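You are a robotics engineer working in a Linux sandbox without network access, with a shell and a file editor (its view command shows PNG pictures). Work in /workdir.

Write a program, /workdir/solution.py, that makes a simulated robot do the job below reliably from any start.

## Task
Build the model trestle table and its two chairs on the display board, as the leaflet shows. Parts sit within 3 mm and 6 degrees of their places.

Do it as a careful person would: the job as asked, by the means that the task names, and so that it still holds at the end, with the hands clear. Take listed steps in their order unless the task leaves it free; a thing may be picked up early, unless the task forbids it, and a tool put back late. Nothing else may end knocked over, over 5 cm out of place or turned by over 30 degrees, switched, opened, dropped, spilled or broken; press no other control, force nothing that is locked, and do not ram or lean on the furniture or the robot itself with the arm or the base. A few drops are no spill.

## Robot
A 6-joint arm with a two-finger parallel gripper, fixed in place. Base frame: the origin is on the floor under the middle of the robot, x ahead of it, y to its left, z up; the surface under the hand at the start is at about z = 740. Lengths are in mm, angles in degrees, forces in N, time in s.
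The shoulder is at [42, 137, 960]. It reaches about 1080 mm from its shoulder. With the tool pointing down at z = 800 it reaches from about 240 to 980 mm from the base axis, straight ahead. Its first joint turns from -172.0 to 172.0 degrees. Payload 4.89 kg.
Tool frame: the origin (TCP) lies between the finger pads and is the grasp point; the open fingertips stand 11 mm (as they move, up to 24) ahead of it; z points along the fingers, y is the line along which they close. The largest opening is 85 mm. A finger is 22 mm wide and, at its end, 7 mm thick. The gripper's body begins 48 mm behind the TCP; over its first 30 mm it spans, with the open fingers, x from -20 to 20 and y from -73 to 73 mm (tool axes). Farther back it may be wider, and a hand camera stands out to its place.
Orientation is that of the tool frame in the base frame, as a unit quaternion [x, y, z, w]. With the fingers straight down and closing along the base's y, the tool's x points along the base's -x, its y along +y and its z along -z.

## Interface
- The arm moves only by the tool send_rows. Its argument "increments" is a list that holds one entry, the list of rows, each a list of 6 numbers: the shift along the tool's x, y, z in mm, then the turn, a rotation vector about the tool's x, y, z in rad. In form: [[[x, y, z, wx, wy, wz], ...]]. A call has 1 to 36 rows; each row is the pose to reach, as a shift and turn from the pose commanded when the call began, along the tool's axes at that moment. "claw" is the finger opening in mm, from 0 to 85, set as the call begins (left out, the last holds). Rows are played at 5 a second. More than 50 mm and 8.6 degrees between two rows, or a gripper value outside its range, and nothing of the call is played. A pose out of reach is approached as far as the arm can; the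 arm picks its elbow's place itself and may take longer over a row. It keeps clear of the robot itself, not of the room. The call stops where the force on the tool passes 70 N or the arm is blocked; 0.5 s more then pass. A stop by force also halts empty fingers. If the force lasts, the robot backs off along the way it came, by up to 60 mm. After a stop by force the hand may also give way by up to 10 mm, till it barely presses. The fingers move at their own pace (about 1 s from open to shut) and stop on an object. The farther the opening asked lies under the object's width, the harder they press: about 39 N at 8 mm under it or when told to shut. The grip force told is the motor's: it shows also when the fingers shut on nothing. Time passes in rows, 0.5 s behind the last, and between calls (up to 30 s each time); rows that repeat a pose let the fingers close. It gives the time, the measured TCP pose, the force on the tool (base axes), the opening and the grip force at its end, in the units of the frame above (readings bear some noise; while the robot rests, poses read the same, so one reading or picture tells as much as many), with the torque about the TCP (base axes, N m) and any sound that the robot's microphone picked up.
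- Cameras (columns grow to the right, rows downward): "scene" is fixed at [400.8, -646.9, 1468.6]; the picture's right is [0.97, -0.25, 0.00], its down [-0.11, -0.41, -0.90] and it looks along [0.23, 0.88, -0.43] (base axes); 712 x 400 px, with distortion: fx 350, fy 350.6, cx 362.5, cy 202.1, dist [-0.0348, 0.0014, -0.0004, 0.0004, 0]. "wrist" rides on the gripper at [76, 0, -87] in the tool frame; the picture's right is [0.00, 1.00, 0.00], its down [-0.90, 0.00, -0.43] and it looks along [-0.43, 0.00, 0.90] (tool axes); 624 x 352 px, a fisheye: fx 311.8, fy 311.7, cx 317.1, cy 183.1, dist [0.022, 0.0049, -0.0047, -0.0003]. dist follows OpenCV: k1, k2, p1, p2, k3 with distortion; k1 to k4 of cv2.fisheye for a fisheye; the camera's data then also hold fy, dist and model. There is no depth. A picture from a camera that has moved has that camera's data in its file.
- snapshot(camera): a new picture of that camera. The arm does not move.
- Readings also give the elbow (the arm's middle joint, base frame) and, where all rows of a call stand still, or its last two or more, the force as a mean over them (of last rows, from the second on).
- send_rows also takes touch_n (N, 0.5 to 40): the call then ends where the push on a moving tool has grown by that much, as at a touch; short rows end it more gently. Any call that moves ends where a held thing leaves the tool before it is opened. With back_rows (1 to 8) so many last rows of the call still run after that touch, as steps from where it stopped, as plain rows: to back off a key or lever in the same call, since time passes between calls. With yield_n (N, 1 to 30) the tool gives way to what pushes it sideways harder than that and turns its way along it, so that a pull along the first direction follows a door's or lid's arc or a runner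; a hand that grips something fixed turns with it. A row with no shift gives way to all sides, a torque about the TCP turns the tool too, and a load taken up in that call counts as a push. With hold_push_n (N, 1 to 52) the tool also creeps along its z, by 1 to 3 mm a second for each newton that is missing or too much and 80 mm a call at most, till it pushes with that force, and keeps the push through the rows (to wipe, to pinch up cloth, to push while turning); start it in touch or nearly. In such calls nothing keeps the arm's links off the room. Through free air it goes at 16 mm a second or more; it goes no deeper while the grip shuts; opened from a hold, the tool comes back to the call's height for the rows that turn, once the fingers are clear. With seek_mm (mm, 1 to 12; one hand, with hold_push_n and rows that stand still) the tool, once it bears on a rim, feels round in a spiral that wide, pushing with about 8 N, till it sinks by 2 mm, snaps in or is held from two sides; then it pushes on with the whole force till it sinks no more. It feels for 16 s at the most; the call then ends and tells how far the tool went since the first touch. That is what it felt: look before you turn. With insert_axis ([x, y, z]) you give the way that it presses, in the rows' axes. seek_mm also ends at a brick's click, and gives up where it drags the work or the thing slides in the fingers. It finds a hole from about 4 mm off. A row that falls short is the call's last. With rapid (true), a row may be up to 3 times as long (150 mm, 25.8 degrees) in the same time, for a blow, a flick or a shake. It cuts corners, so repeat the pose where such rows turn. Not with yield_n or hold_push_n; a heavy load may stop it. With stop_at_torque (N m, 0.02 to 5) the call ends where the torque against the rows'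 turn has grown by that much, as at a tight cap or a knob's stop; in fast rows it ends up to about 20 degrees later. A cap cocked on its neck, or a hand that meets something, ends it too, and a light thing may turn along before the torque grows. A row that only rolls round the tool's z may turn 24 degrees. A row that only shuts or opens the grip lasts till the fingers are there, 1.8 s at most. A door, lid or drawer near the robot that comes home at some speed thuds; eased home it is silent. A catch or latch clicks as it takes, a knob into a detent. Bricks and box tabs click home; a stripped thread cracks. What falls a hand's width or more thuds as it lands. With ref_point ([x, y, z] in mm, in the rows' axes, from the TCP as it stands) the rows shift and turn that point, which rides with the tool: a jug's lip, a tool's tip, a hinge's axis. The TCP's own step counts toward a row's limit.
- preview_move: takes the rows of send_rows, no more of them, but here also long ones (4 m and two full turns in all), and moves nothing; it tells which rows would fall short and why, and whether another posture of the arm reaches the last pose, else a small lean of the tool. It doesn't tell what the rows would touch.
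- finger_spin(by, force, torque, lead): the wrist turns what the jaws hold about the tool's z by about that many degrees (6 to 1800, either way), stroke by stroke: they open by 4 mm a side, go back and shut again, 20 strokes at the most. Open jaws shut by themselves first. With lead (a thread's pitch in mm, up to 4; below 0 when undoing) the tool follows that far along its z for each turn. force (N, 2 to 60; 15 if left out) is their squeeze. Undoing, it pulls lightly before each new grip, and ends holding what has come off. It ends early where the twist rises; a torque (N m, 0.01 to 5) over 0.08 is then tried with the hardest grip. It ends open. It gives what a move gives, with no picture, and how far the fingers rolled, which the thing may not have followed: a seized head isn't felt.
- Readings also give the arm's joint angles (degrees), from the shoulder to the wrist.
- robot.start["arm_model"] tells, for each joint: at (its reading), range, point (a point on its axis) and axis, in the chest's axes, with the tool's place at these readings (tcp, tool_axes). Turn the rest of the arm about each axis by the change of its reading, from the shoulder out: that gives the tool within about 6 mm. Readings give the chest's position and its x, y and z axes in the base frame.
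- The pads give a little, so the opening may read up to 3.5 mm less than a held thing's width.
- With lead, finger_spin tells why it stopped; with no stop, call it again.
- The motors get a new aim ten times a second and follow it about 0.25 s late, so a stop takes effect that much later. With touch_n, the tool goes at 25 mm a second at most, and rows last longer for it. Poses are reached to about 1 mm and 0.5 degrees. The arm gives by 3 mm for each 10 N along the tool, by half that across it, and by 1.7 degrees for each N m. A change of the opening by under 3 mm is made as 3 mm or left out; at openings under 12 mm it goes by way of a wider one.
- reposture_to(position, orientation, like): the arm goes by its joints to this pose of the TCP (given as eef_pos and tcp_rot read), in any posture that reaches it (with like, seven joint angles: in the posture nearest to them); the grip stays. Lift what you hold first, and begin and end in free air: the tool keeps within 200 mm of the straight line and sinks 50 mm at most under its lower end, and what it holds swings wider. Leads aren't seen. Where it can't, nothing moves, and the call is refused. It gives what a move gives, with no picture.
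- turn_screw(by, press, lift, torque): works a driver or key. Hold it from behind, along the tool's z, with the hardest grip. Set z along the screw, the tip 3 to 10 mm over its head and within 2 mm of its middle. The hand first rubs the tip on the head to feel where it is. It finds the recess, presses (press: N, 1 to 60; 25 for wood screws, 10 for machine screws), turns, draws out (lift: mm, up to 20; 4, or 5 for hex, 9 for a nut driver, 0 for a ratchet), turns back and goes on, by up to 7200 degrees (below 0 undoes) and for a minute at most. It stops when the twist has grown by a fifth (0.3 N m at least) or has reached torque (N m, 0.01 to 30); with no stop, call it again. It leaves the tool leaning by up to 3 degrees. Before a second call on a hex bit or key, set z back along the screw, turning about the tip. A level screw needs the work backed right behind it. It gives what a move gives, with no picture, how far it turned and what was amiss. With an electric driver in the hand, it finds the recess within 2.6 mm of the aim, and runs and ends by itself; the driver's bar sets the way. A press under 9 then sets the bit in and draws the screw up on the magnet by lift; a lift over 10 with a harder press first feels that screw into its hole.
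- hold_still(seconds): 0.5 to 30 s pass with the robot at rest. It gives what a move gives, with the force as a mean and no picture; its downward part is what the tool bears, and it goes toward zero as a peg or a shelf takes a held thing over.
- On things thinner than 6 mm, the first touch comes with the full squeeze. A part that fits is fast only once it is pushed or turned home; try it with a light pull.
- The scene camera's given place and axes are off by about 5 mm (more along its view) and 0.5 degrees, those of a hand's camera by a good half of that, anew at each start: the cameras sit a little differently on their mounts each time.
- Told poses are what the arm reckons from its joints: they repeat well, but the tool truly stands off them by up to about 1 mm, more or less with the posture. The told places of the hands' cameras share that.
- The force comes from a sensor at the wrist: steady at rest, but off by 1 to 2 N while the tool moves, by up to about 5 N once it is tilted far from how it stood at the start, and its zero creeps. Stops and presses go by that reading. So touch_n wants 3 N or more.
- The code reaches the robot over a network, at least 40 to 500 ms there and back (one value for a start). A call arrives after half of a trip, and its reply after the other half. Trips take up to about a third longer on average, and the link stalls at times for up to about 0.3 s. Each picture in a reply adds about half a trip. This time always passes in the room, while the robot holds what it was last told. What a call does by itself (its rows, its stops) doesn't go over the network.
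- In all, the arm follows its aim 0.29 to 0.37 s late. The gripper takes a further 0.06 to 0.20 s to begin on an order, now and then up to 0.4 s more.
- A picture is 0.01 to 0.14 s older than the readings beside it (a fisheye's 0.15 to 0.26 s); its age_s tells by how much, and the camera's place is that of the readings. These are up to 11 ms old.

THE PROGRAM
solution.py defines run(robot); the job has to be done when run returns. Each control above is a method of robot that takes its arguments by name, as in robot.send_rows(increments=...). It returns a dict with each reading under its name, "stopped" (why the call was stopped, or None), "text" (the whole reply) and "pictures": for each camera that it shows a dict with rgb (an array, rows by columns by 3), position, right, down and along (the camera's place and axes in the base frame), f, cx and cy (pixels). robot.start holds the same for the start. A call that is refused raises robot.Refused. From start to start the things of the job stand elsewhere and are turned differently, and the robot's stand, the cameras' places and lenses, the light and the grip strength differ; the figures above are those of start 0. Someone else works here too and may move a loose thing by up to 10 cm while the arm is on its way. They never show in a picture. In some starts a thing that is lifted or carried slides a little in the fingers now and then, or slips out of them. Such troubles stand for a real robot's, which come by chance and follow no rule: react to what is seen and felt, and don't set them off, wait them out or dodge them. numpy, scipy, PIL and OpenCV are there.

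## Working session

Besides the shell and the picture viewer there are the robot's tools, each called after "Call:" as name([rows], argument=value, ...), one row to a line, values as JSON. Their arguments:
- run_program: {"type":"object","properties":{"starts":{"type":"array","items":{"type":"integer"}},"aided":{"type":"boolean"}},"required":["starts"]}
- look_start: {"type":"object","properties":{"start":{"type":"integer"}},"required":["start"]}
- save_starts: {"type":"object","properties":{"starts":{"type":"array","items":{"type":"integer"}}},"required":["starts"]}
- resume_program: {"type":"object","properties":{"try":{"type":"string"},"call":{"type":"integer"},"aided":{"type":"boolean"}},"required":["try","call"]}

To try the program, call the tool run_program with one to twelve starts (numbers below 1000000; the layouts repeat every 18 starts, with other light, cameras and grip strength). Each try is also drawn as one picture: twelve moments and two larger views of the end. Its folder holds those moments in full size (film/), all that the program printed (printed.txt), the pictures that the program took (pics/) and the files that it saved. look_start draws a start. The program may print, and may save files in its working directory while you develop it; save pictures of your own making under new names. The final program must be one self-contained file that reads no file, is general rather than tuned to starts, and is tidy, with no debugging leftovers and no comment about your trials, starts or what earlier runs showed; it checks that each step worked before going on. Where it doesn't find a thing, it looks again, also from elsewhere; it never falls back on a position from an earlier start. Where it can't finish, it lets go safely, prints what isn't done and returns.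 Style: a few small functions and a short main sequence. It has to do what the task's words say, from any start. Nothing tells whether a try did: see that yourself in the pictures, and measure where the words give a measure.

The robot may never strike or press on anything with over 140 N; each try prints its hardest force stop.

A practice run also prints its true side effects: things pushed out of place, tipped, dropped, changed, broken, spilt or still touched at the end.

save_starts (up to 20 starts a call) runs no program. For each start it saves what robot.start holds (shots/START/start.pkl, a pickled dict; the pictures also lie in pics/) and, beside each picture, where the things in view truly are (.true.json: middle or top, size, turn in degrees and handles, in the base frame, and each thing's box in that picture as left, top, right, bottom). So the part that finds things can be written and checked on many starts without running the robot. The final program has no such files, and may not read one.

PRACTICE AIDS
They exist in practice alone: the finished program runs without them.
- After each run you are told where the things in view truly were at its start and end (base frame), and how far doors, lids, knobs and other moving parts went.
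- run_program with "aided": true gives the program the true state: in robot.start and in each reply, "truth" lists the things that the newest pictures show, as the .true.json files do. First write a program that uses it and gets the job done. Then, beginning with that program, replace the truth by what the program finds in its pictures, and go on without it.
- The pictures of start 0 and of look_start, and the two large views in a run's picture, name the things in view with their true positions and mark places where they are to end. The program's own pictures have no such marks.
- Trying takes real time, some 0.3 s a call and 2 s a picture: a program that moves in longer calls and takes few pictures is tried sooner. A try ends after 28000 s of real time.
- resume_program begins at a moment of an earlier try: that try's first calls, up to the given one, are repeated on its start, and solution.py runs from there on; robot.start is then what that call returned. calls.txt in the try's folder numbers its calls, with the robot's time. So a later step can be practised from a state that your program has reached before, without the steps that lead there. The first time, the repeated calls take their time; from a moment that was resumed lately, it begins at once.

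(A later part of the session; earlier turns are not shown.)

View /workdir/tmp/sc1.png

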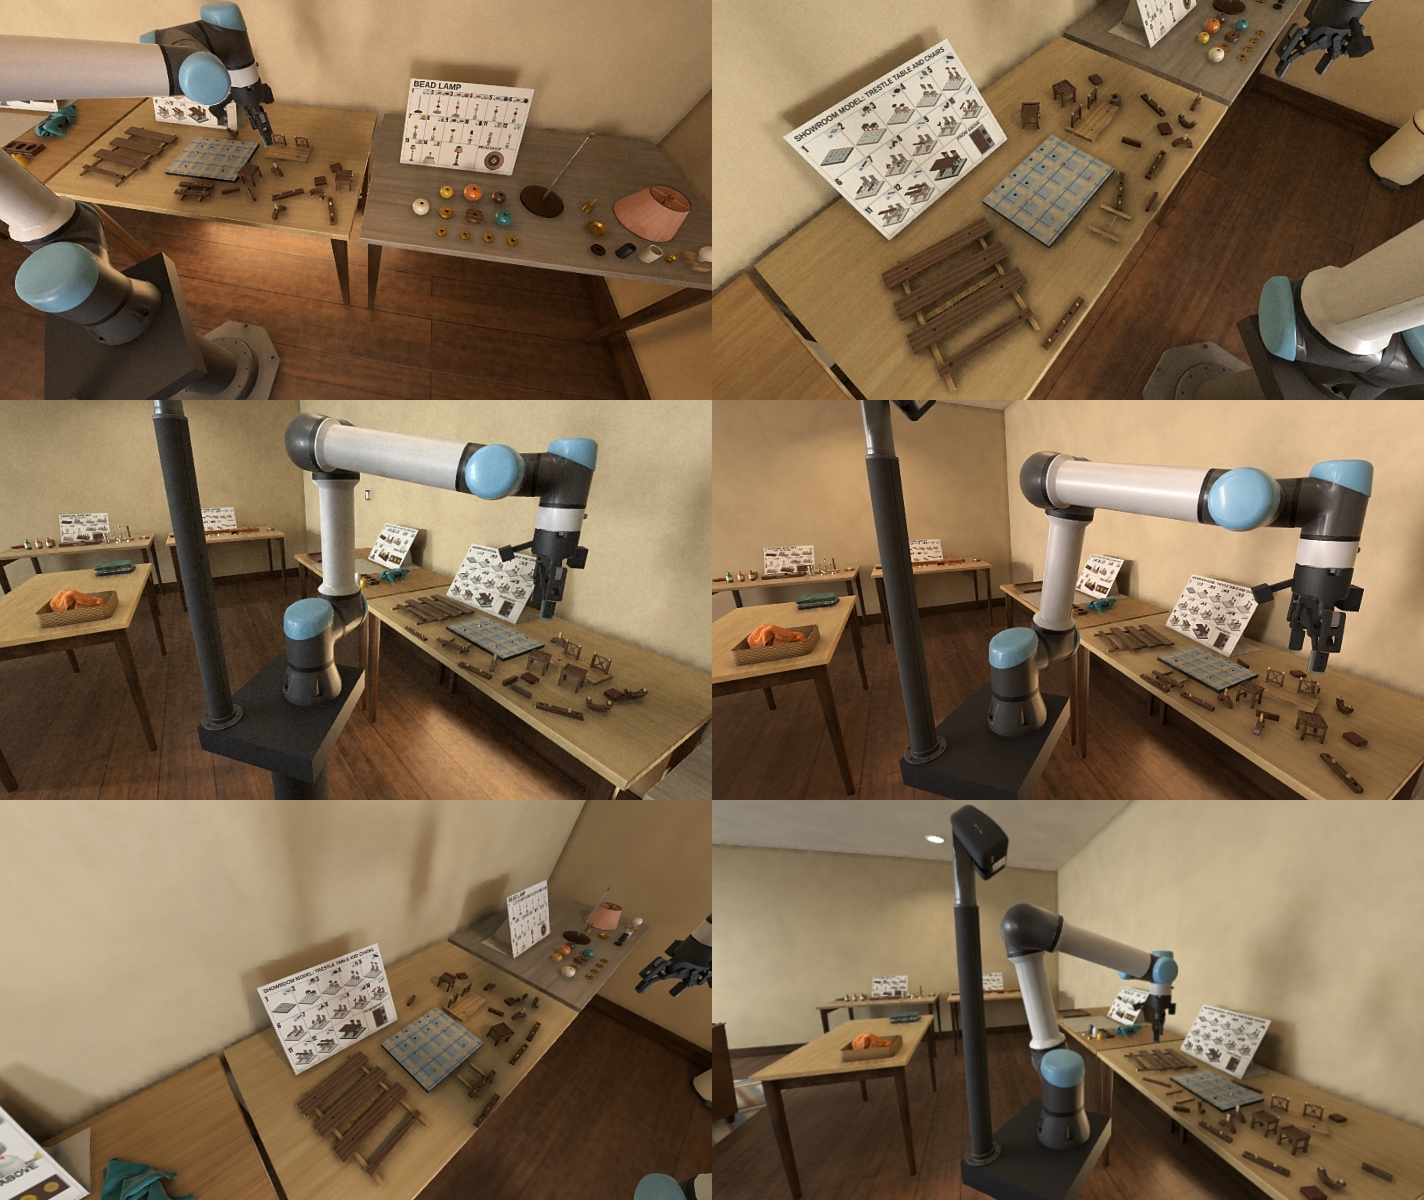

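View /workdir/tmp/sc2.png

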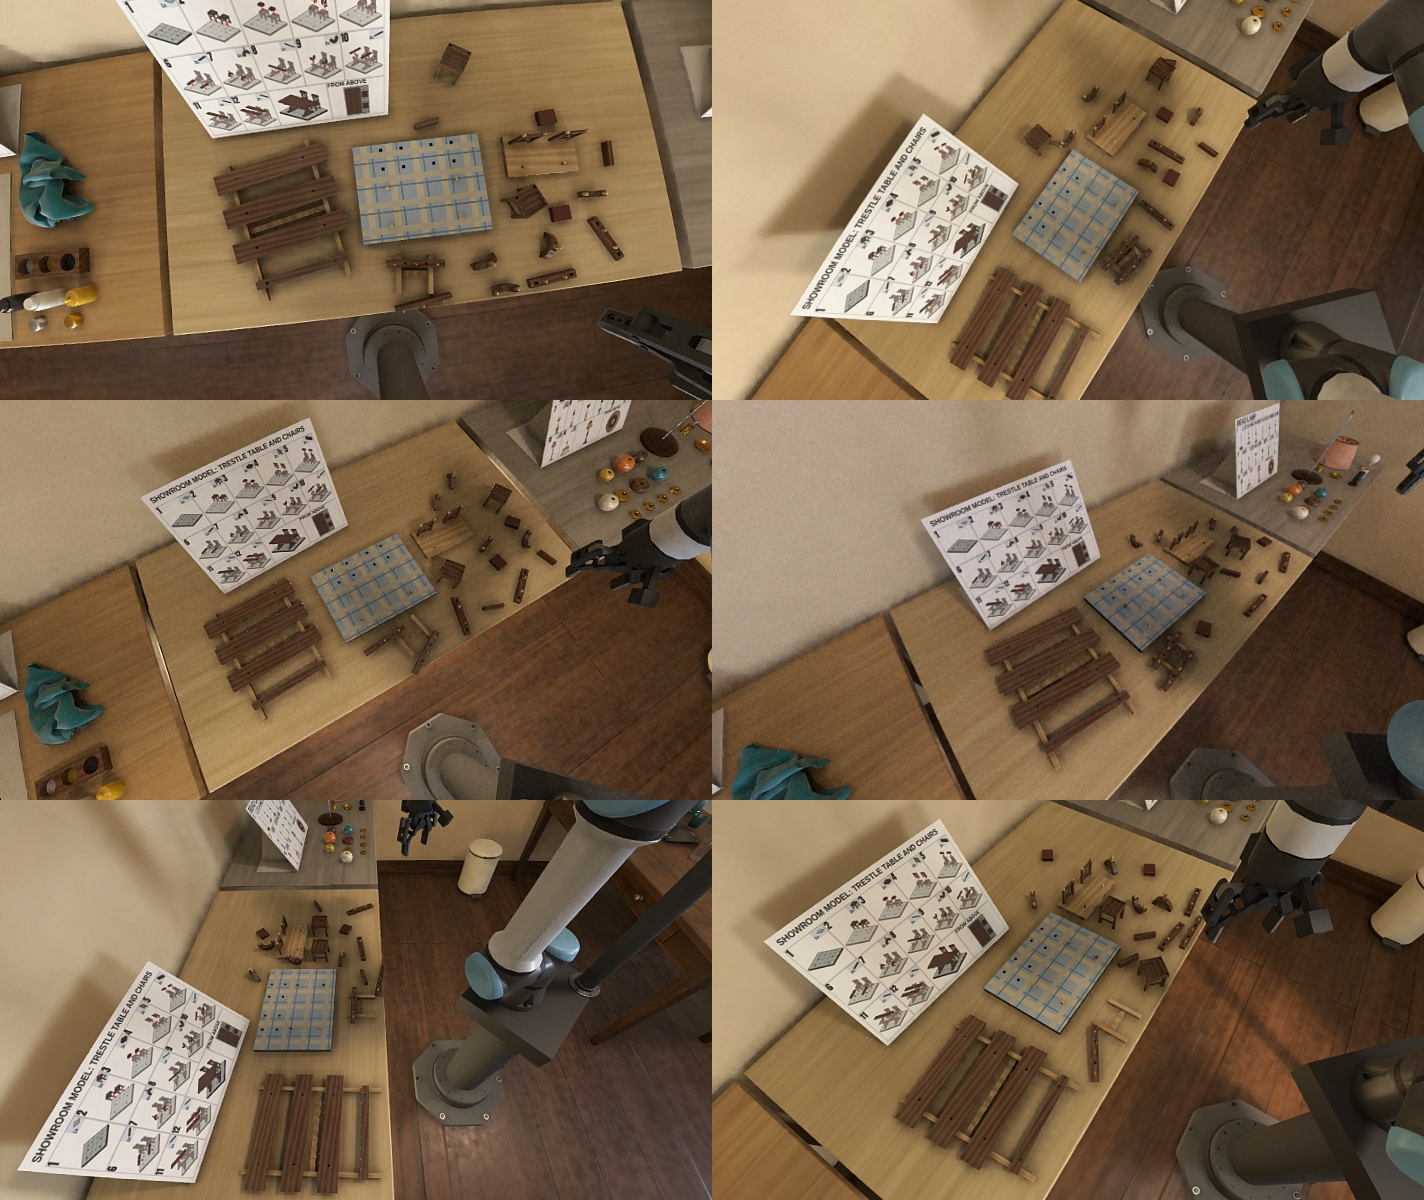

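```bash
cd /workdir; python3 -c "
import pickle,json
for i in range(18):
    seen={}
    for c in ['scene','wrist']:
        t=json.load(open(f'shots/{i}/pics/000_{c}.true.json'))
        for x in t['things']:
            seen[(x['name'],tuple(x['centre']))]=x
    print(i,[(x['centre'][:2],x['yaw']) for k,x in sorted(seen.items()) if x['name']=='chair splat'],[(x['name'],x['centre'],x['tilt']) for k,x in sorted(seen.items()) if x['tilt']!=0 or (x['foot_top_z'][0]!=740 and x['name']!='chair splat')])
"
```

```text
0 [([788.0, 351.0], -45.0), ([856.0, 283.0], -45.0)] [('table bearer', [449.0, 325.0, 760.0], 0)]
1 [([772.0, 479.0], -45.0), ([840.0, 412.0], -45.0)] [('table bearer', [339.0, 513.0, 758.0], 9)]
2 [([795.0, 458.0], -45.0), ([864.0, 390.0], -45.0)] [('table bearer', [545.0, 375.0, 756.0], 7)]
3 [([772.0, 338.0], -45.0), ([840.0, 270.0], -45.0)] [('table bearer', [393.0, 265.0, 760.0], 0), ('table bearer', [463.0, 272.0, 760.0], 0)]
4 [([624.0, -557.0], -135.0), ([691.0, -489.0], -135.0)] [('table bearer', [684.0, -174.0, 760.0], 0), ('upper arch', [466.0, -590.0, 761.0], 16)]
5 [([737.0, 444.0], -45.0), ([805.0, 376.0], -45.0)] [('table bearer', [241.0, 535.0, 748.0], 90), ('table bearer', [325.0, 419.0, 760.0], 0)]
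6 [([650.0, 425.0], -46.0), ([716.0, 356.0], -46.0)] [('table bearer', [283.0, 360.0, 760.0], 0), ('table bearer', [306.0, 390.0, 760.0], 0), ('upper arch', [642.0, 108.0, 747.0], 90)]
7 [([797.0, 374.0], -41.0), ([870.0, 311.0], -41.0)] [('table bearer', [531.0, 299.0, 755.0], 5), ('upper arch', [885.0, 232.0, 753.0], 82)]
8 [([790.0, 488.0], -49.0), ([853.0, 416.0], -49.0)] [('table bearer', [397.0, 445.0, 760.0], 0), ('upper arch', [908.0, 298.0, 760.0], 18)]
9 [([790.0, 459.0], -32.0), ([871.0, 408.0], -32.0)] [('table bearer', [437.0, 397.0, 760.0], 0)]
10 [([780.0, 389.0], -42.0), ([851.0, 325.0], -42.0)] [('table bearer', [443.0, 336.0, 760.0], 0), ('upper arch', [848.0, 95.0, 760.0], 12)]
11 [([684.0, 484.0], -11.0), ([778.0, 465.0], -11.0)] []
12 [([768.0, 329.0], -47.0), ([834.0, 259.0], -47.0)] [('table bearer', [342.0, 285.0, 748.0], 90), ('table bearer', [401.0, 354.0, 760.0], 0)]
13 [([730.0, 370.0], -50.0), ([792.0, 297.0], -50.0)] [('table bearer', [340.0, 360.0, 760.0], 0), ('table bearer', [381.0, 385.0, 760.0], 0)]
14 [([715.0, 444.0], -46.0), ([782.0, 374.0], -46.0)] [('table bearer', [358.0, 364.0, 756.0], 13), ('table bearer', [360.0, 477.0, 757.0], 8)]
15 [([734.0, 361.0], -43.0), ([804.0, 296.0], -43.0)] [('table bearer', [284.0, 421.0, 760.0], 0), ('table bearer', [336.0, 440.0, 760.0], 0)]
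16 [([737.0, 373.0], -45.0), ([805.0, 305.0], -45.0)] [('table bearer', [387.0, 356.0, 760.0], 0)]
17 [([763.0, 502.0], -45.0), ([831.0, 434.0], -45.0)] [('table bearer', [300.0, 544.0, 755.0], 6)]
```

```bash
cd /workdir; cat > dev/geo.py <<'EOF'
import numpy as np, cv2, json, pickle, glob, os
from scipy.spatial.transform import Rotation as Rot
def load(path):
    p=json.load(open(path[:-4]+'.json'))
    for k in ('position','right','down','along','dist'): p[k]=np.array(p[k],float)
    p['rgb']=cv2.imread(path)[:,:,::-1].copy()
    return p
def camR(p):
    R=np.stack([p['right'],p['down'],p['along']],1)
    U,_,V=np.linalg.svd(R); return U@V
def project(p,X):
    X=np.asarray(X,float); c=(X-p['position'])@camR(p)
    x,y,z=c[...,0],c[...,1],c[...,2]; d=p['dist']
    if p['model']=='fisheye':
        r=np.hypot(x,y)+1e-9; t=np.arctan2(r,z); t2=t*t
        s=t*(1+t2*(d[0]+t2*(d[1]+t2*(d[2]+t2*d[3]))))/r
        a,b=x*s,y*s
    else:
        x=x/z;y=y/z;r2=x*x+y*y;k=1+r2*(d[0]+r2*(d[1]+r2*d[4]))
        a=x*k+2*d[2]*x*y+d[3]*(r2+2*x*x); b=y*k+d[2]*(r2+2*y*y)+2*d[3]*x*y
    return np.stack([p['cx']+p['f']*a,p['cy']+p['fy']*b],-1)
def ray(p,uv):
    uv=np.asarray(uv,float).reshape(-1,1,2)
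    K=np.array([[p['f'],0,p['cx']],[0,p['fy'],p['cy']],[0,0,1]])
    n=(cv2.fisheye.undistortPoints(uv,K,p['dist']) if p['model']=='fisheye' else cv2.undistortPoints(uv,K,p['dist'])).reshape(-1,2)
    d=np.c_[n,np.ones(len(n))]@camR(p).T
    return d/np.linalg.norm(d,axis=1)[:,None]
def onplane(p,uv,z):
    d=ray(p,uv); return p['position']+d*((z-p['position'][2])/d[:,2])[:,None]
EOF
python3 -c "
import sys; sys.path.insert(0,'dev')
from geo import *
p=load('shots/5/pics/000_scene.png')
print(onplane(p,[(934-712,1064-800),(1066-712,976-800)],740))
print(onplane(p,[(1063-712,1003-800),(1137-712,954-800),(1197-712,994-800),(1120-712,1056-800)],748))
print(onplane(p,[(1055-712,1180-800),(1010-712,1020-800)],748))
for z in (900,920,940,960):
  print(onplane(p,[(835-712,945-800),(1023-712,867-800)],z))
"

```

```text
[[ 264.64331081 1006.84472566  740.        ]
 [ 577.79690465  733.81395969  740.        ]]
[[470.69175844 727.81373574 748.        ]
 [689.66054359 521.00014736 748.        ]
 [543.08742816 358.97013957 748.        ]
 [330.65022681 573.49673367 748.        ]]
[[ 72.50760406 688.01232122 748.        ]
 [401.0016723  856.64008742 748.        ]]
[[ 472.86888319 1293.28060071  900.        ]
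 [ 906.96720553  917.94000757  900.        ]]
[[ 452.20750911 1261.70777475  920.        ]
 [ 864.98993052  904.79785154  920.        ]]
[[ 431.54613502 1230.13494879  940.        ]
 [ 823.01265552  891.65569551  940.        ]]
[[ 410.88476094 1198.56212283  960.        ]
 [ 781.03538051  878.51353948  960.        ]]
```

```bash
cd /workdir; cat > dev/explore_head.py <<'EOF'
import numpy as np, time
from scipy.spatial.transform import Rotation as Rot
CAM=np.array([76.,0,-87]); 
CAMR=np.array([[0,1,0],[-0.9027,0,-0.4302],[-0.4302,0,0.9027]]).T
def down(yaw):
    return Rot.from_euler('z',yaw,degrees=True).as_matrix()@np.diag([-1.,1,-1])
class Arm:
    def __init__(s,robot):
        s.r=robot; s.last=robot.start
        s.p=np.array(s.last['eef_pos'],float); s.R=Rot.from_quat(s.last['tcp_rot']).as_matrix()
    def go(s,p,R=None,step=40,**kw):
        R=s.R if R is None else R; p=np.array(p,float)
        while True:
            d=s.R.T@(p-s.p); w=Rot.from_matrix(s.R.T@R).as_rotvec()
            n=max(1,int(np.ceil(max(np.linalg.norm(d)/step,np.degrees(np.linalg.norm(w))/8))))
            m=min(n,36)
            rows=[list(np.r_[d,w]*(i+1)/n) for i in range(m)]
            t=time.time()
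            s.last=s.r.send_rows(increments=[rows],**kw)
            s.p=s.p+s.R@d*m/n; s.R=s.R@Rot.from_rotvec(w*m/n).as_matrix()
            print('go',p.round(1),s.last['eef_pos'],s.last['stopped'],s.last['wrist_force'],s.last['width'],list(s.last.get('pictures',{})),round(time.time()-t,2))
            if m==n or s.last['stopped']: break
        if s.last['stopped']:
            s.p=np.array(s.last['eef_pos'],float); s.R=Rot.from_quat(s.last['tcp_rot']).as_matrix()
        return s.last
    def look(s,target,az,el,dist):
        a,e=np.radians([az,el])
        along=np.array([np.cos(a)*np.cos(e),np.sin(a)*np.cos(e),-np.sin(e)])
        right=np.array([np.sin(a),-np.cos(a),0]); dn=np.cross(along,right)
        return np.stack([right,dn,along],1),np.array(target)-along*dist
    def cam_to(s,C,pos,flip=False):
        if flip: C=C@np.diag([-1,-1,1])
        R=C@CAMR.T; R=Rot.from_matrix(R).as_matrix()
        return s.go(pos-R@CAM,R)
EOF
cat dev/explore_head.py > solution.py; cat >> solution.py <<'EOF'
def run(robot):
    a=Arm(robot)
    print(robot.start.keys())
    a.go([420,600,1050],down(48))
    print(a.last['text'])
    c=np.array([456,910,880.]); right=np.array([0.75,-0.66,0]); up=np.array([0.66*.34,0.75*.34,0.94])
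    C,pos=a.look(c,48,20,330); a.cam_to(C,pos,True)
    t=time.time(); r=robot.snapshot(camera='wrist'); print(r['text'],time.time()-t)
    print(robot.hold_still(seconds=0.5)['text'])
    for v in (80,0,-70):
        for u in (-140,-50,50,140):
            C,pos=a.look(c+right*u+up*v,48,25 if v>-50 else 35,175); a.cam_to(C,pos,True)
EOF
```

```text
(no output)
```

Call:
run_program(starts=[5])

```text
start 5: the program ran to its end; ended at 28 s after 16 calls; force stops 0; side effects: none; picture: runs/003_start5/film.png
truly, at the start (base frame, mm): table foot middle [533.0, 307.0, 750.0], turned 65.0 degrees; lower arch middle [408.0, 337.0, 766.0], turned 14.0 degrees; upper arch middle [614.0, 182.0, 759.0], turned -48.0 degrees; table bearer middle [325.0, 419.0, 760.0], turned 49.0 degrees; chair frame middle [795.0, 644.0, 769.0], turned 48.0 degrees; chair splat middle [737.0, 444.0, 776.0], turned -45.0 degrees; crest rail middle [441.0, 379.0, 748.0], turned 150.0 degrees; leather seat middle [864.0, 197.0, 747.0], turned -137.0 degrees; table foot middle [727.0, 76.0, 750.0], turned -32.0 degrees; lower arch middle [885.0, 328.0, 766.0], turned 29.0 degrees; upper arch middle [668.0, 141.0, 759.0], turned -43.0 degrees; table bearer middle [241.0, 535.0, 748.0], turned -114.0 degrees; chair frame middle [772.0, 231.0, 769.0], turned 48.0 degrees; chair splat middle [805.0, 376.0, 776.0], turned -45.0 degrees; crest rail middle [651.0, 243.0, 748.0], turned -19.0 degrees; leather seat middle [896.0, 444.0, 747.0], turned 135.0 degrees
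truly, at the end (base frame, mm): table foot middle [533.0, 307.0, 750.0], turned 65.0 degrees; lower arch middle [408.0, 337.0, 766.0], turned 14.0 degrees; upper arch middle [614.0, 182.0, 759.0], turned -48.0 degrees; table bearer middle [325.0, 419.0, 760.0], turned 49.0 degrees; chair frame middle [795.0, 644.0, 769.0], turned 48.0 degrees; chair splat middle [737.0, 444.0, 776.0], turned -45.0 degrees; crest rail middle [441.0, 379.0, 748.0], turned 150.0 degrees; table foot middle [727.0, 76.0, 750.0], turned -32.0 degrees; upper arch middle [668.0, 141.0, 759.0], turned -43.0 degrees; table bearer middle [241.0, 535.0, 748.0], turned -114.0 degrees; chair frame middle [772.0, 231.0, 769.0], turned 48.0 degrees; chair splat middle [805.0, 376.0, 776.0], turned -45.0 degrees; crest rail middle [651.0, 243.0, 748.0], turned -19.0 degrees; table stretcher middle [184.0, 648.0, 756.0], turned -35.0 degrees; table plank middle [230.0, 713.0, 756.0], turned -35.0 degrees; table plank middle [276.0, 778.0, 756.0], turned -35.0 degrees
dict_keys(['stopped', 'text', 'time', 'eef_pos', 'tcp_rot', 'wrist_force', 'ft_torque', 'width', 'gripper_force', 'joint angles', 'elbow', 'chest position', 'chest axes', 'pictures', 'arm_model'])
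go [ 420.  600. 1050.] [420.1, 600.1, 1050.2] None [0.3, 0.3, 0.1] 85.3 [] 1.1
time: 2.9
eef_pos: [420.1, 600.1, 1050.2]
tcp_rot: [-0.407, 0.914, 0.0, 0.002]
wrist_force: [0.3, 0.3, 0.1]
ft_torque: [-0.04, 0.03, 0.0]
width: 85.3
gripper_force: 0.1
joint angles: [48.0, 27.6, 0.0, 69.0, 96.7, 90.1, 0.0]
elbow: [186.1, 151.0, 1337.0]
joints allow a turn about the tool's z of: [170.0, -170.0]
chest position: [0.2, 0.0, 960.1]
chest axes: [[1.0, 0.0001, 0.0], [-0.0001, 1.0, 0.0], [0.0, 0.0, 1.0]]
go [325.6 765.2 984.1] [325.7, 765.6, 983.6] None [0.4, 0.1, 1.4] 85.3 [] 0.83
taken 0.8173167705535889
time: 6.4
eef_pos: [325.8, 765.5, 983.6]
tcp_rot: [-0.376, 0.846, 0.154, 0.346]
wrist_force: [0.7, 0.2, 1.1]
mean force: [0.53, 0.09, 1.12]
ft_torque: [-0.07, 0.18, 0.04]
width: 85.3
gripper_force: 0.2
joint angles: [64.8, 35.3, 0.0, 88.7, 167.2, 101.7, 12.2]
elbow: [158.1, 224.8, 1306.8]
chest position: [0.2, 0.0, 960.1]
chest axes: [[1.0, 0.0, 0.0], [0.0, 1.0, 0.0], [0.0, 0.0, 1.0]]
go [ 339.1  989.6 1010.4] [338.8, 985.0, 1010.4] None [0.1, 0.2, 0.9] 85.3 [] 0.9
go [ 406.6  930.2 1010.4] [406.6, 925.0, 1009.2] None [0.0, 0.8, 0.7] 85.3 [] 0.57
go [ 481.6  864.2 1010.4] [481.2, 859.3, 1009.4] None [-0.2, 0.3, 1.1] 85.3 [] 0.69
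go [ 549.1  804.8 1010.4] [548.5, 800.4, 1009.6] None [0.4, 0.8, 1.3] 85.3 [] 0.57
go [321.1 969.2 935.2] [320.6, 965.0, 934.0] None [0.1, 0.3, 0.9] 85.3 [] 0.98
go [388.6 909.8 935.2] [388.6, 905.7, 934.6] None [0.8, 0.5, 0.8] 85.3 [] 0.73
go [463.6 843.8 935.2] [463.6, 839.4, 934.1] None [0.5, 0.7, 1.3] 85.3 [] 0.58
go [531.1 784.4 935.2] [531.4, 780.5, 934.4] None [0.5, 0.6, 1.0] 85.3 [] 0.57
go [312.3 959.  876.3] [313.3, 954.7, 875.0] None [0.6, 0.0, 0.9] 85.3 [] 1.3
go [379.8 899.6 876.3] [380.4, 895.3, 875.4] None [0.3, 0.1, 1.4] 85.3 [] 1.05
go [454.8 833.6 876.3] [455.5, 829.5, 875.4] None [1.0, 0.4, 0.8] 85.3 [] 0.56
go [522.3 774.2 876.3] [522.3, 770.2, 874.7] None [-0.1, 0.6, 0.2] 85.3 [] 0.58
```

```bash
cd /workdir; cat dev/explore_head.py > solution.py; cat >> solution.py <<'EOF'
def run(robot):
    a=Arm(robot)
    a.go([420,600,1050],down(48))
    c=np.array([456,910,880.]); right=np.array([0.75,-0.66,0]); up=np.array([0.66*.34,0.75*.34,0.94])
    for v in (90,10,-70):
        for u in (-140,-50,50,140):
            C,pos=a.look(c+right*u+up*v,48,25 if v>-50 else 35,175); a.cam_to(C,pos,True)
            t=time.time(); r=robot.snapshot(camera='wrist'); print(r.keys(),time.time()-t)
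    print(r['truth'])
EOF
```

```text
(no output)
```

Call:
run_program(starts=[5], aided=true)

```text
start 5: the program ran to its end; ended at 29 s after 25 calls; force stops 0; side effects: none; picture: runs/004_start5/film.png
truly, at the start (base frame, mm): table foot middle [533.0, 307.0, 750.0], turned 65.0 degrees; lower arch middle [408.0, 337.0, 766.0], turned 14.0 degrees; upper arch middle [614.0, 182.0, 759.0], turned -48.0 degrees; table bearer middle [325.0, 419.0, 760.0], turned 49.0 degrees; chair frame middle [795.0, 644.0, 769.0], turned 48.0 degrees; chair splat middle [737.0, 444.0, 776.0], turned -45.0 degrees; crest rail middle [441.0, 379.0, 748.0], turned 150.0 degrees; leather seat middle [864.0, 197.0, 747.0], turned -137.0 degrees; table foot middle [727.0, 76.0, 750.0], turned -32.0 degrees; lower arch middle [885.0, 328.0, 766.0], turned 29.0 degrees; upper arch middle [668.0, 141.0, 759.0], turned -43.0 degrees; table bearer middle [241.0, 535.0, 748.0], turned -114.0 degrees; chair frame middle [772.0, 231.0, 769.0], turned 48.0 degrees; chair splat middle [805.0, 376.0, 776.0], turned -45.0 degrees; crest rail middle [651.0, 243.0, 748.0], turned -19.0 degrees; leather seat middle [896.0, 444.0, 747.0], turned 135.0 degrees
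truly, at the end (base frame, mm): table foot middle [533.0, 307.0, 750.0], turned 65.0 degrees; lower arch middle [408.0, 337.0, 766.0], turned 14.0 degrees; upper arch middle [614.0, 182.0, 759.0], turned -48.0 degrees; table bearer middle [325.0, 419.0, 760.0], turned 49.0 degrees; chair frame middle [795.0, 644.0, 769.0], turned 48.0 degrees; crest rail middle [441.0, 379.0, 748.0], turned 150.0 degrees; table foot middle [727.0, 76.0, 750.0], turned -32.0 degrees; upper arch middle [668.0, 141.0, 759.0], turned -43.0 degrees; table bearer middle [241.0, 535.0, 748.0], turned -114.0 degrees; chair frame middle [772.0, 231.0, 769.0], turned 48.0 degrees; chair splat middle [805.0, 376.0, 776.0], turned -45.0 degrees; crest rail middle [651.0, 243.0, 748.0], turned -19.0 degrees; table stretcher middle [184.0, 648.0, 756.0], turned -35.0 degrees; table plank middle [230.0, 713.0, 756.0], turned -35.0 degrees; table plank middle [276.0, 778.0, 756.0], turned -35.0 degrees; table plank middle [323.0, 843.0, 756.0], turned -35.0 degrees
3 [] 0.61
dict_keys(['stopped', 'text', 'taken', 'truth', 'pictures']) 0.5577867031097412
go [522.3 774.2 876.3] [522.5, 759.1, 876.9] None [0.4, 1.0, 1.2] 85.3 [] 0.63
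dict_keys(['stopped', 'text', 'taken', 'truth', 'pictures']) 0.5792899131774902
[{'name': 'table foot', 'centre': [533.0, 307.0, 750.0], 'size': [18.0, 112.0, 20.0], 'yaw': 65.0, 'tilt': 0, 'foot_top_z': [740.0, 760.0]}, {'name': 'lower arch', 'centre': [408.0, 337.0, 766.0], 'size': [14.0, 59.0, 52.0], 'yaw': 14.0, 'tilt': 0, 'foot_top_z': [740.0, 791.0]}, {'name': 'upper arch', 'centre': [614.0, 182.0, 759.0], 'size': [14.0, 60.0, 38.0], 'yaw': -48.0, 'tilt': 0, 'foot_top_z': [740.0, 778.0]}, {'name': 'table bearer', 'centre': [325.0, 419.0, 760.0], 'size': [16.0, 128.0, 17.0], 'yaw': 49.0, 'tilt': 0, 'foot_top_z': [752.0, 769.0]}, {'name': 'chair frame', 'centre': [795.0, 644.0, 769.0], 'size': [56.0, 54.0, 57.0], 'yaw': 48.0, 'tilt': 0, 'foot_top_z': [740.0, 797.0]}, {'name': 'chair splat', 'centre': [737.0, 444.0, 776.0], 'size': [52.0, 7.0, 65.0], 'yaw': -45.0, 'tilt': 0, 'foot_top_z': [744.0, 809.0]}, {'name': 'crest rail', 'centre': [441.0, 379.0, 748.0], 'size': [59.0, 11.0, 17.0], 'yaw': 150.0, 'tilt': 0, 'foot_top_z': [740.0, 757.0]}, {'name': 'leather seat', 'centre': [864.0, 197.0, 747.0], 'size': [43.0, 35.0, 14.0], 'yaw': -137.0, 'tilt': 0, 'foot_top_z': [740.0, 754.0]}, {'name': 'table foot', 'centre': [727.0, 76.0, 750.0], 'size': [18.0, 112.0, 20.0], 'yaw': -32.0, 'tilt': 0, 'foot_top_z': [740.0, 760.0]}, {'name': 'lower arch', 'centre': [885.0, 328.0, 766.0], 'size': [14.0, 59.0, 52.0], 'yaw': 29.0, 'tilt': 0, 'foot_top_z': [740.0, 791.0]}, {'name': 'upper arch', 'centre': [668.0, 141.0, 759.0], 'size': [14.0, 60.0, 38.0], 'yaw': -43.0, 'tilt': 0, 'foot_top_z': [740.0, 778.0]}, {'name': 'table bearer', 'centre': [241.0, 535.0, 748.0], 'size': [16.0, 128.0, 17.0], 'yaw': -114.0, 'tilt': 90, 'foot_top_z': [740.0, 756.0]}, {'name': 'chair frame', 'centre':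 [772.0, 231.0, 769.0], 'size': [56.0, 54.0, 57.0], 'yaw': 48.0, 'tilt': 0, 'foot_top_z': [740.0, 797.0]}, {'name': 'chair splat', 'centre': [805.0, 376.0, 776.0], 'size': [52.0, 7.0, 65.0], 'yaw': -45.0, 'tilt': 0, 'foot_top_z': [744.0, 809.0]}, {'name': 'crest rail', 'centre': [651.0, 243.0, 748.0], 'size': [59.0, 11.0, 17.0], 'yaw': -19.0, 'tilt': 0, 'foot_top_z': [740.0, 757.0]}, {'name': 'leather seat', 'centre': [896.0, 444.0, 747.0], 'size': [43.0, 35.0, 14.0], 'yaw': 135.0, 'tilt': 0, 'foot_top_z': [740.0, 754.0]}]
```

```bash
cd /workdir; ls runs/004_start5 runs/004_start5/pics; cat runs/004_start5/printed.txt | cut -c1-150 | head -30; cat runs/004_start5/calls.txt | head; python3 -c "
import cv2,glob,numpy as np
fs=sorted(glob.glob('runs/004_start5/pics/*wrist.png'))
print(fs)
ims=[cv2.imread(f)[::-1,::-1] for f in fs[-12:]]
cv2.imwrite('tmp/a.png',np.vstack([np.hstack([ims[r*4+c] for c in (0,2)]) for r in range(3)]))
"
```

```text
runs/004_start5:
calls.txt
film
film.png
pics
printed.txt
solution.py

runs/004_start5/pics:
000_scene.json
000_scene.png
000_wrist.json
000_wrist.png
004_wrist.json
004_wrist.png
006_wrist.json
006_wrist.png
008_wrist.json
008_wrist.png
010_wrist.json
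010_wrist.png
013_wrist.json
013_wrist.png
015_wrist.json
015_wrist.png
017_wrist.json
017_wrist.png
020_wrist.json
020_wrist.png
022_wrist.json
022_wrist.png
025_wrist.json
025_wrist.png
027_wrist.json
027_wrist.png
029_wrist.json
029_wrist.png
go [ 420.  600. 1050.] [419.5, 600.5, 1049.9] None [-0.4, 0.2, 0.6] 85.3 [] 1.18
go [ 341.3  992.2 1019.8] [343.3, 978.3, 1019.6] None [0.3, 1.0, 0.0] 85.3 [] 1.15
dict_keys(['stopped', 'text', 'taken', 'truth', 'pictures']) 0.834052562713623
go [ 408.8  932.8 1019.8] [411.2, 918.6, 1020.8] None [0.3, -0.1, 1.1] 85.3 [] 0.6
dict_keys(['stopped', 'text', 'taken', 'truth', 'pictures']) 0.5655877590179443
go [ 483.8  866.8 1019.8] [486.4, 853.3, 1019.6] None [0.1, 0.9, 0.4] 85.3 [] 0.58
dict_keys(['stopped', 'text', 'taken', 'truth', 'pictures']) 0.5481417179107666
go [ 551.3  807.4 1019.8] [553.9, 793.5, 1019.8] None [0.6, 0.4, 1.1] 85.3 [] 0.6
dict_keys(['stopped', 'text', 'taken', 'truth', 'pictures']) 0.6226806640625
go [323.4 971.8 944.6] [324.8, 957.2, 946.0] None [0.4, 0.4, 0.5] 85.3 [] 1.36
dict_keys(['stopped', 'text', 'taken', 'truth', 'pictures']) 0.6960291862487793
go [390.9 912.4 944.6] [392.6, 898.0, 946.6] None [0.2, 0.6, 0.9] 85.3 [] 0.6
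dict_keys(['stopped', 'text', 'taken', 'truth', 'pictures']) 0.5679457187652588
go [465.9 846.4 944.6] [466.4, 832.4, 944.8] None [0.3, 0.5, 0.9] 85.3 [] 0.92
dict_keys(['stopped', 'text', 'taken', 'truth', 'pictures']) 0.6090357303619385
go [533.4 787.  944.6] [534.1, 772.8, 944.6] None [-0.3, 0.4, 1.0] 85.3 [] 0.62
dict_keys(['stopped', 'text', 'taken', 'truth', 'pictures']) 0.6732947826385498
go [312.3 959.  876.3] [313.6, 943.4, 877.6] None [-0.2, 0.3, 0.6] 85.3 [] 1.35
dict_keys(['stopped', 'text', 'taken', 'truth', 'pictures']) 0.6030356884002686
go [379.8 899.6 876.3] [379.8, 884.7, 876.6] None [0.3, 0.1, 1.3] 85.3 [] 0.95
dict_keys(['stopped', 'text', 'taken', 'truth', 'pictures']) 0.7161130905151367
go [454.8 833.6 876.3] [455.2, 818.7, 877.0] None [0.1, 0.0, 1.2] 85.3 [] 0.61
dict_keys(['stopped', 'text', 'taken', 'truth', 'pictures']) 0.5577867031097412
go [522.3 774.2 876.3] [522.5, 759.1, 876.9] None [0.4, 1.0, 1.2] 85.3 [] 0.63
dict_keys(['stopped', 'text', 'taken', 'truth', 'pictures']) 0.5792899131774902
[{'name': 'table foot', 'centre': [533.0, 307.0, 750.0], 'size': [18.0, 112.0, 20.0], 'yaw': 65.0, 'tilt': 0, 'foot_top_z': [740.0, 760.0]}, {'name': 
1 2.8 s send_rows
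2 5.8 s send_rows
3 5.9 s snapshot
4 7.4 s send_rows
5 7.5 s snapshot
6 9.0 s send_rows
7 9.1 s snapshot
8 10.6 s send_rows
9 10.7 s snapshot
10 14.1 s send_rows
['runs/004_start5/pics/000_wrist.png', 'runs/004_start5/pics/004_wrist.png', 'runs/004_start5/pics/006_wrist.png', 'runs/004_start5/pics/008_wrist.png', 'runs/004_start5/pics/010_wrist.png', 'runs/004_start5/pics/013_wrist.png', 'runs/004_start5/pics/015_wrist.png', 'runs/004_start5/pics/017_wrist.png', 'runs/004_start5/pics/020_wrist.png', 'runs/004_start5/pics/022_wrist.png', 'runs/004_start5/pics/025_wrist.png', 'runs/004_start5/pics/027_wrist.png', 'runs/004_start5/pics/029_wrist.png']
```

View /workdir/tmp/a.png

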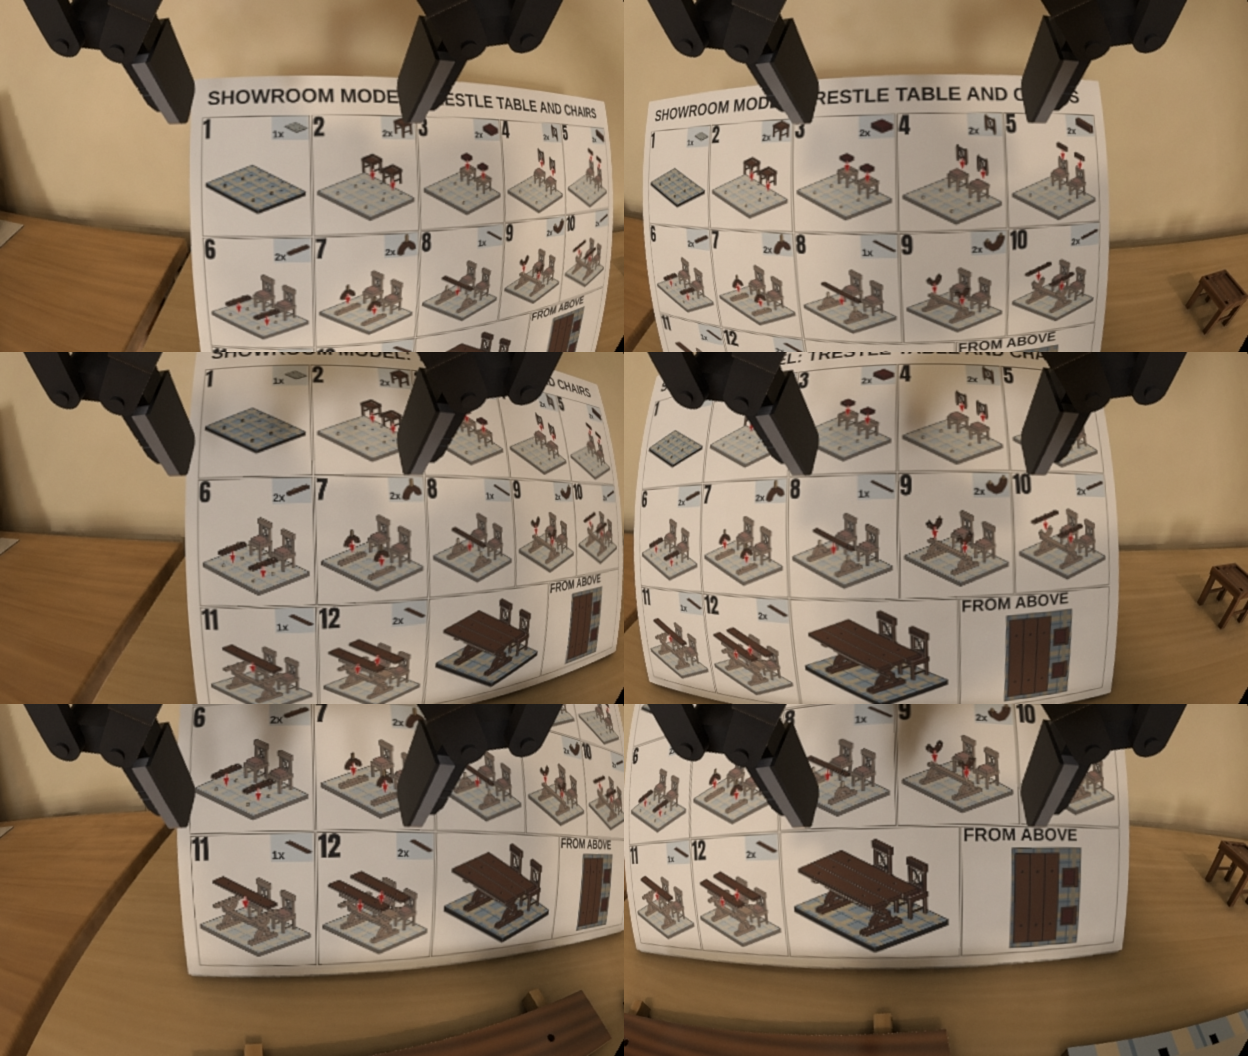

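```bash
cd /workdir; python3 -c "
import cv2,glob,numpy as np
fs=sorted(glob.glob('runs/004_start5/pics/*wrist.png'))
ims=[cv2.imread(f)[::-1,::-1] for f in fs[-12:]]
def z(i,x0,y0,x1,y1,s=4):
    a=cv2.resize(ims[i][y0:y1,x0:x1],None,fx=s,fy=s,interpolation=cv2.INTER_CUBIC)
    return (255*(a/200.).clip(0,1)**0.7).astype(np.uint8)
cv2.imwrite('tmp/a.png',np.vstack([z(2,70,110,490,235,3.5),z(6,70,120,490,245,3.5),z(10,90,120,510,250,3.5)]))
"
```

```text
(no output)
```

View /workdir/tmp/a.png

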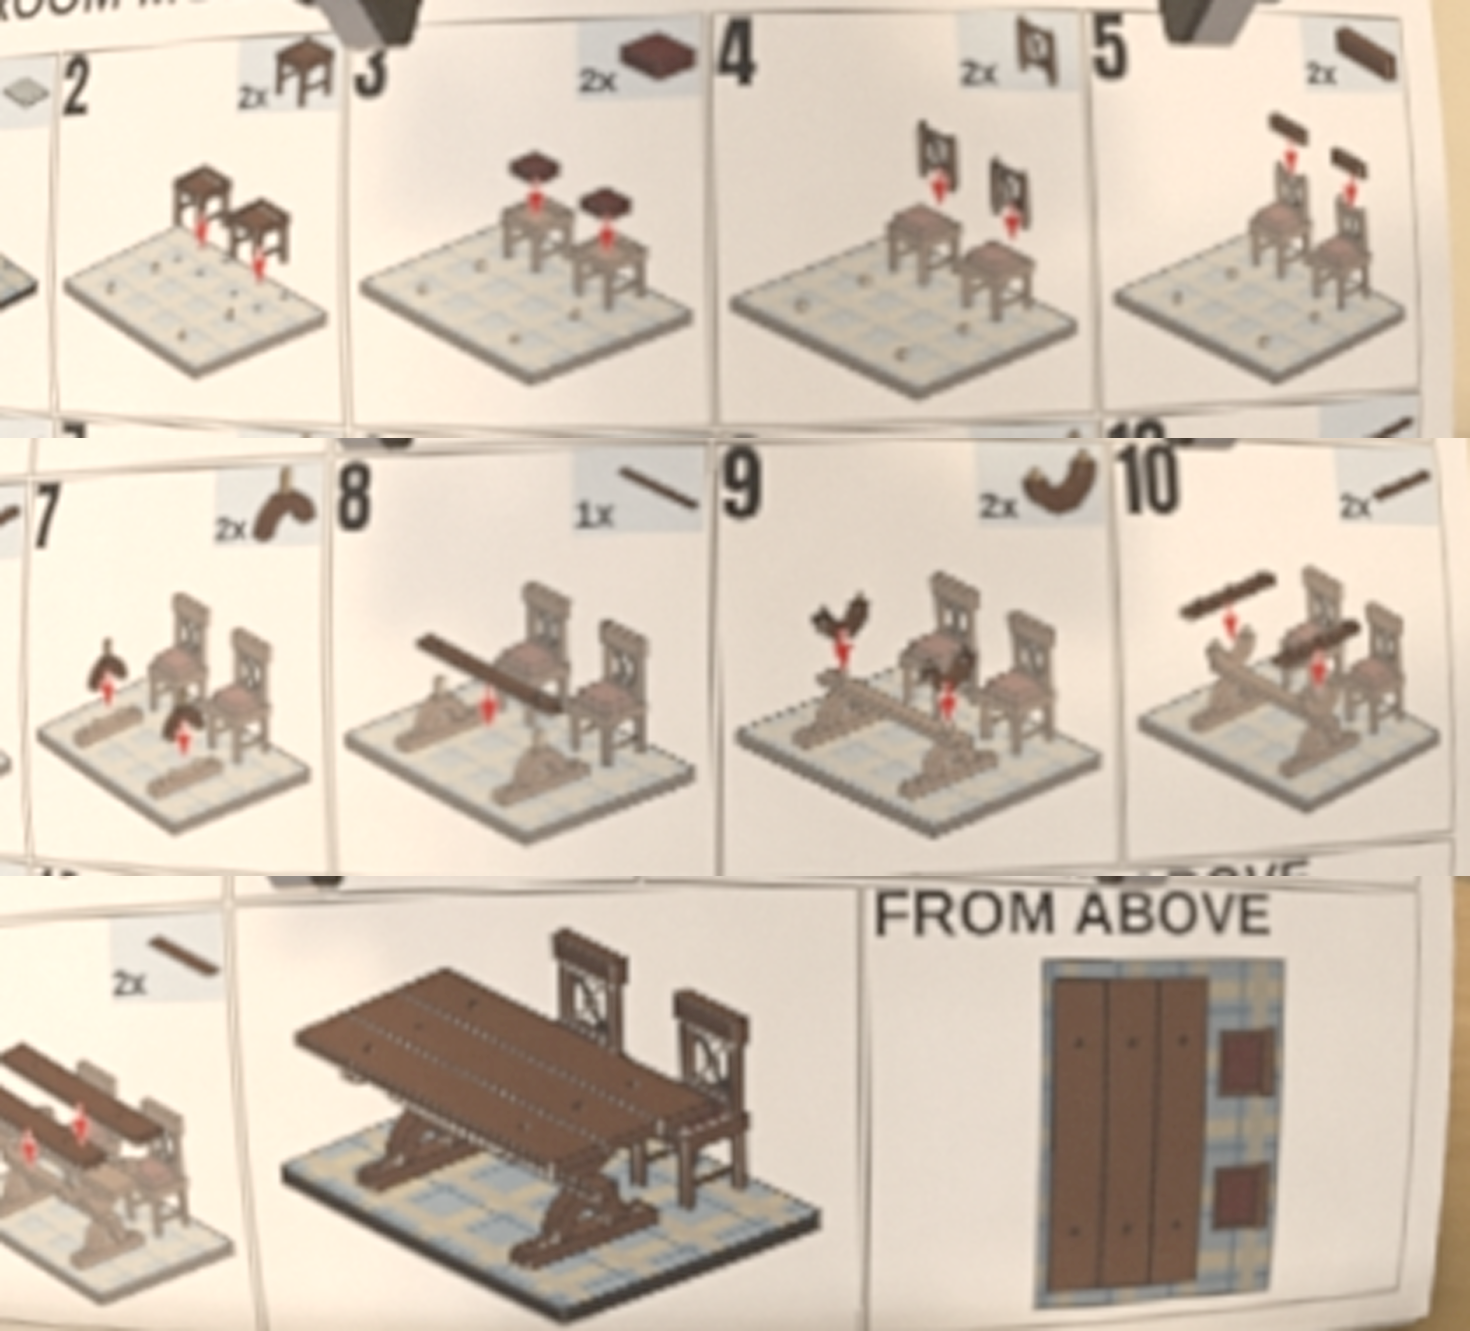

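```bash
cd /workdir; cat > dev/explore_head.py <<'EOF'
import numpy as np, time, json
from scipy.spatial.transform import Rotation as Rot
CAM=np.array([76.,0,-87]); 
CAMR=np.array([[0,1,0],[-0.9027,0,-0.4302],[-0.4302,0,0.9027]]).T
def down(yaw):
    return Rot.from_euler('z',yaw,degrees=True).as_matrix()@np.diag([-1.,1,-1])
def wrap(a): return (a+180)%360-180
class Arm:
    def __init__(s,robot):
        s.r=robot; s.take(robot.start); s.verbose=False
    def take(s,r):
        s.last=r
        s.p=np.array(r['eef_pos'],float); s.R=Rot.from_quat(r['tcp_rot']).as_matrix()
        return r
    def go(s,p,R=None,step=40,**kw):
        R=s.R if R is None else R; p=np.array(p,float)
        for _ in range(4):
            d=s.R.T@(p-s.p); w=Rot.from_matrix(s.R.T@R).as_rotvec()
            n=max(1,int(np.ceil(max(np.linalg.norm(d)/step,np.degrees(np.linalg.norm(w))/8))))
            m=min(n,36)
            rows=[list(np.r_[d,w]*(i+1)/n) for i in range(m)]
            s.take(s.r.send_rows(increments=[rows],**kw))
            if s.verbose or s.last['stopped'] or np.linalg.norm(p-s.p)>6: print('go',p.round(1),s.last['eef_pos'],s.last['stopped'],s.last['wrist_force'],s.last['width'])
            if m==n or s.last['stopped']: break
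        return s.last
    def yaw(s): return np.degrees(np.arctan2(-s.R[0,1],s.R[1,1]))
    def turn_to(s,p,R):
        """go to p,R with the yaw passing through the radial direction"""
        rad=np.degrees(np.arctan2(p[1],p[0])); y1=np.degrees(np.arctan2(-R[0,1],R[1,1]))
        a,b=wrap(s.yaw()-rad),wrap(y1-rad)
        if abs(a-b)>100: s.go((s.p+p)/2,down(rad+(a+b)/2))
        s.go(p,R)
    def frame(s,az,el):
        a,e=np.radians([az,el])
        along=np.array([np.cos(a)*np.cos(e),np.sin(a)*np.cos(e),-np.sin(e)])
        right=np.array([-np.sin(a),np.cos(a),0]); dn=np.cross(along,right)
        return Rot.from_matrix(np.stack([right,dn,along],1)@CAMR.T).as_matrix()
    def shoot(s,pos,az,el,name,via=True):
        R=s.frame(az,el); p=pos-R@CAM
        if via:
            s.go([s.p[0],s.p[1],max(s.p[2],870)]); s.turn_to(np.array([p[0],p[1],max(p[2],870)]),R)
        s.go(p,R); s.r.hold_still(seconds=0.5)
        r=s.r.snapshot(camera='wrist'); print('SHOT',name,round(az),r['taken']); return r
EOF
cat dev/explore_head.py > solution.py; cat >> solution.py <<'EOF'
def run(robot):
    a=Arm(robot)
    things=[('foot',533,307,750,65),('lower',408,337,766,14),('upper',614,182,759,-48),('bearer',325,419,760,49),('bearerside',241,535,748,-114),
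      ('frame',772,231,769,48),('splat',737,444,776,-45),('crest',651,243,748,-19),('seat',864,197,747,-137),('stretcher',184+70*.574,648+70*.819*0-70*.574*0,756,-35)]
    things[-1]=('stretcher',184+80*.819,648-80*.574,756,-35)
    for name,x,y,z,yaw in things:
        rad=np.degrees(np.arctan2(y,x))
        azs=sorted([rad+wrap(yaw+k*90-rad) for k in range(4)])
        az0=min(azs,key=lambda q:abs(q-rad))
        a.shoot(np.array([x,y,max(z+150,925)]),az0,89.9,name+'_top')
        for az in azs:
            if abs(az-rad)>150: continue
            u=np.array([np.cos(np.radians(az)),np.sin(np.radians(az)),0])
            zc=850 if name=='splat' else 830
            a.shoot(np.array([x,y,zc])-u*95,az,22,name)
    for (x,y) in [(508,545),(460,600),(560,490),(250,745),(190,790),(330,690)]:
        a.shoot(np.array([x,y,930.]),45,89.9,'top')
EOF
```

```text
(no output)
```

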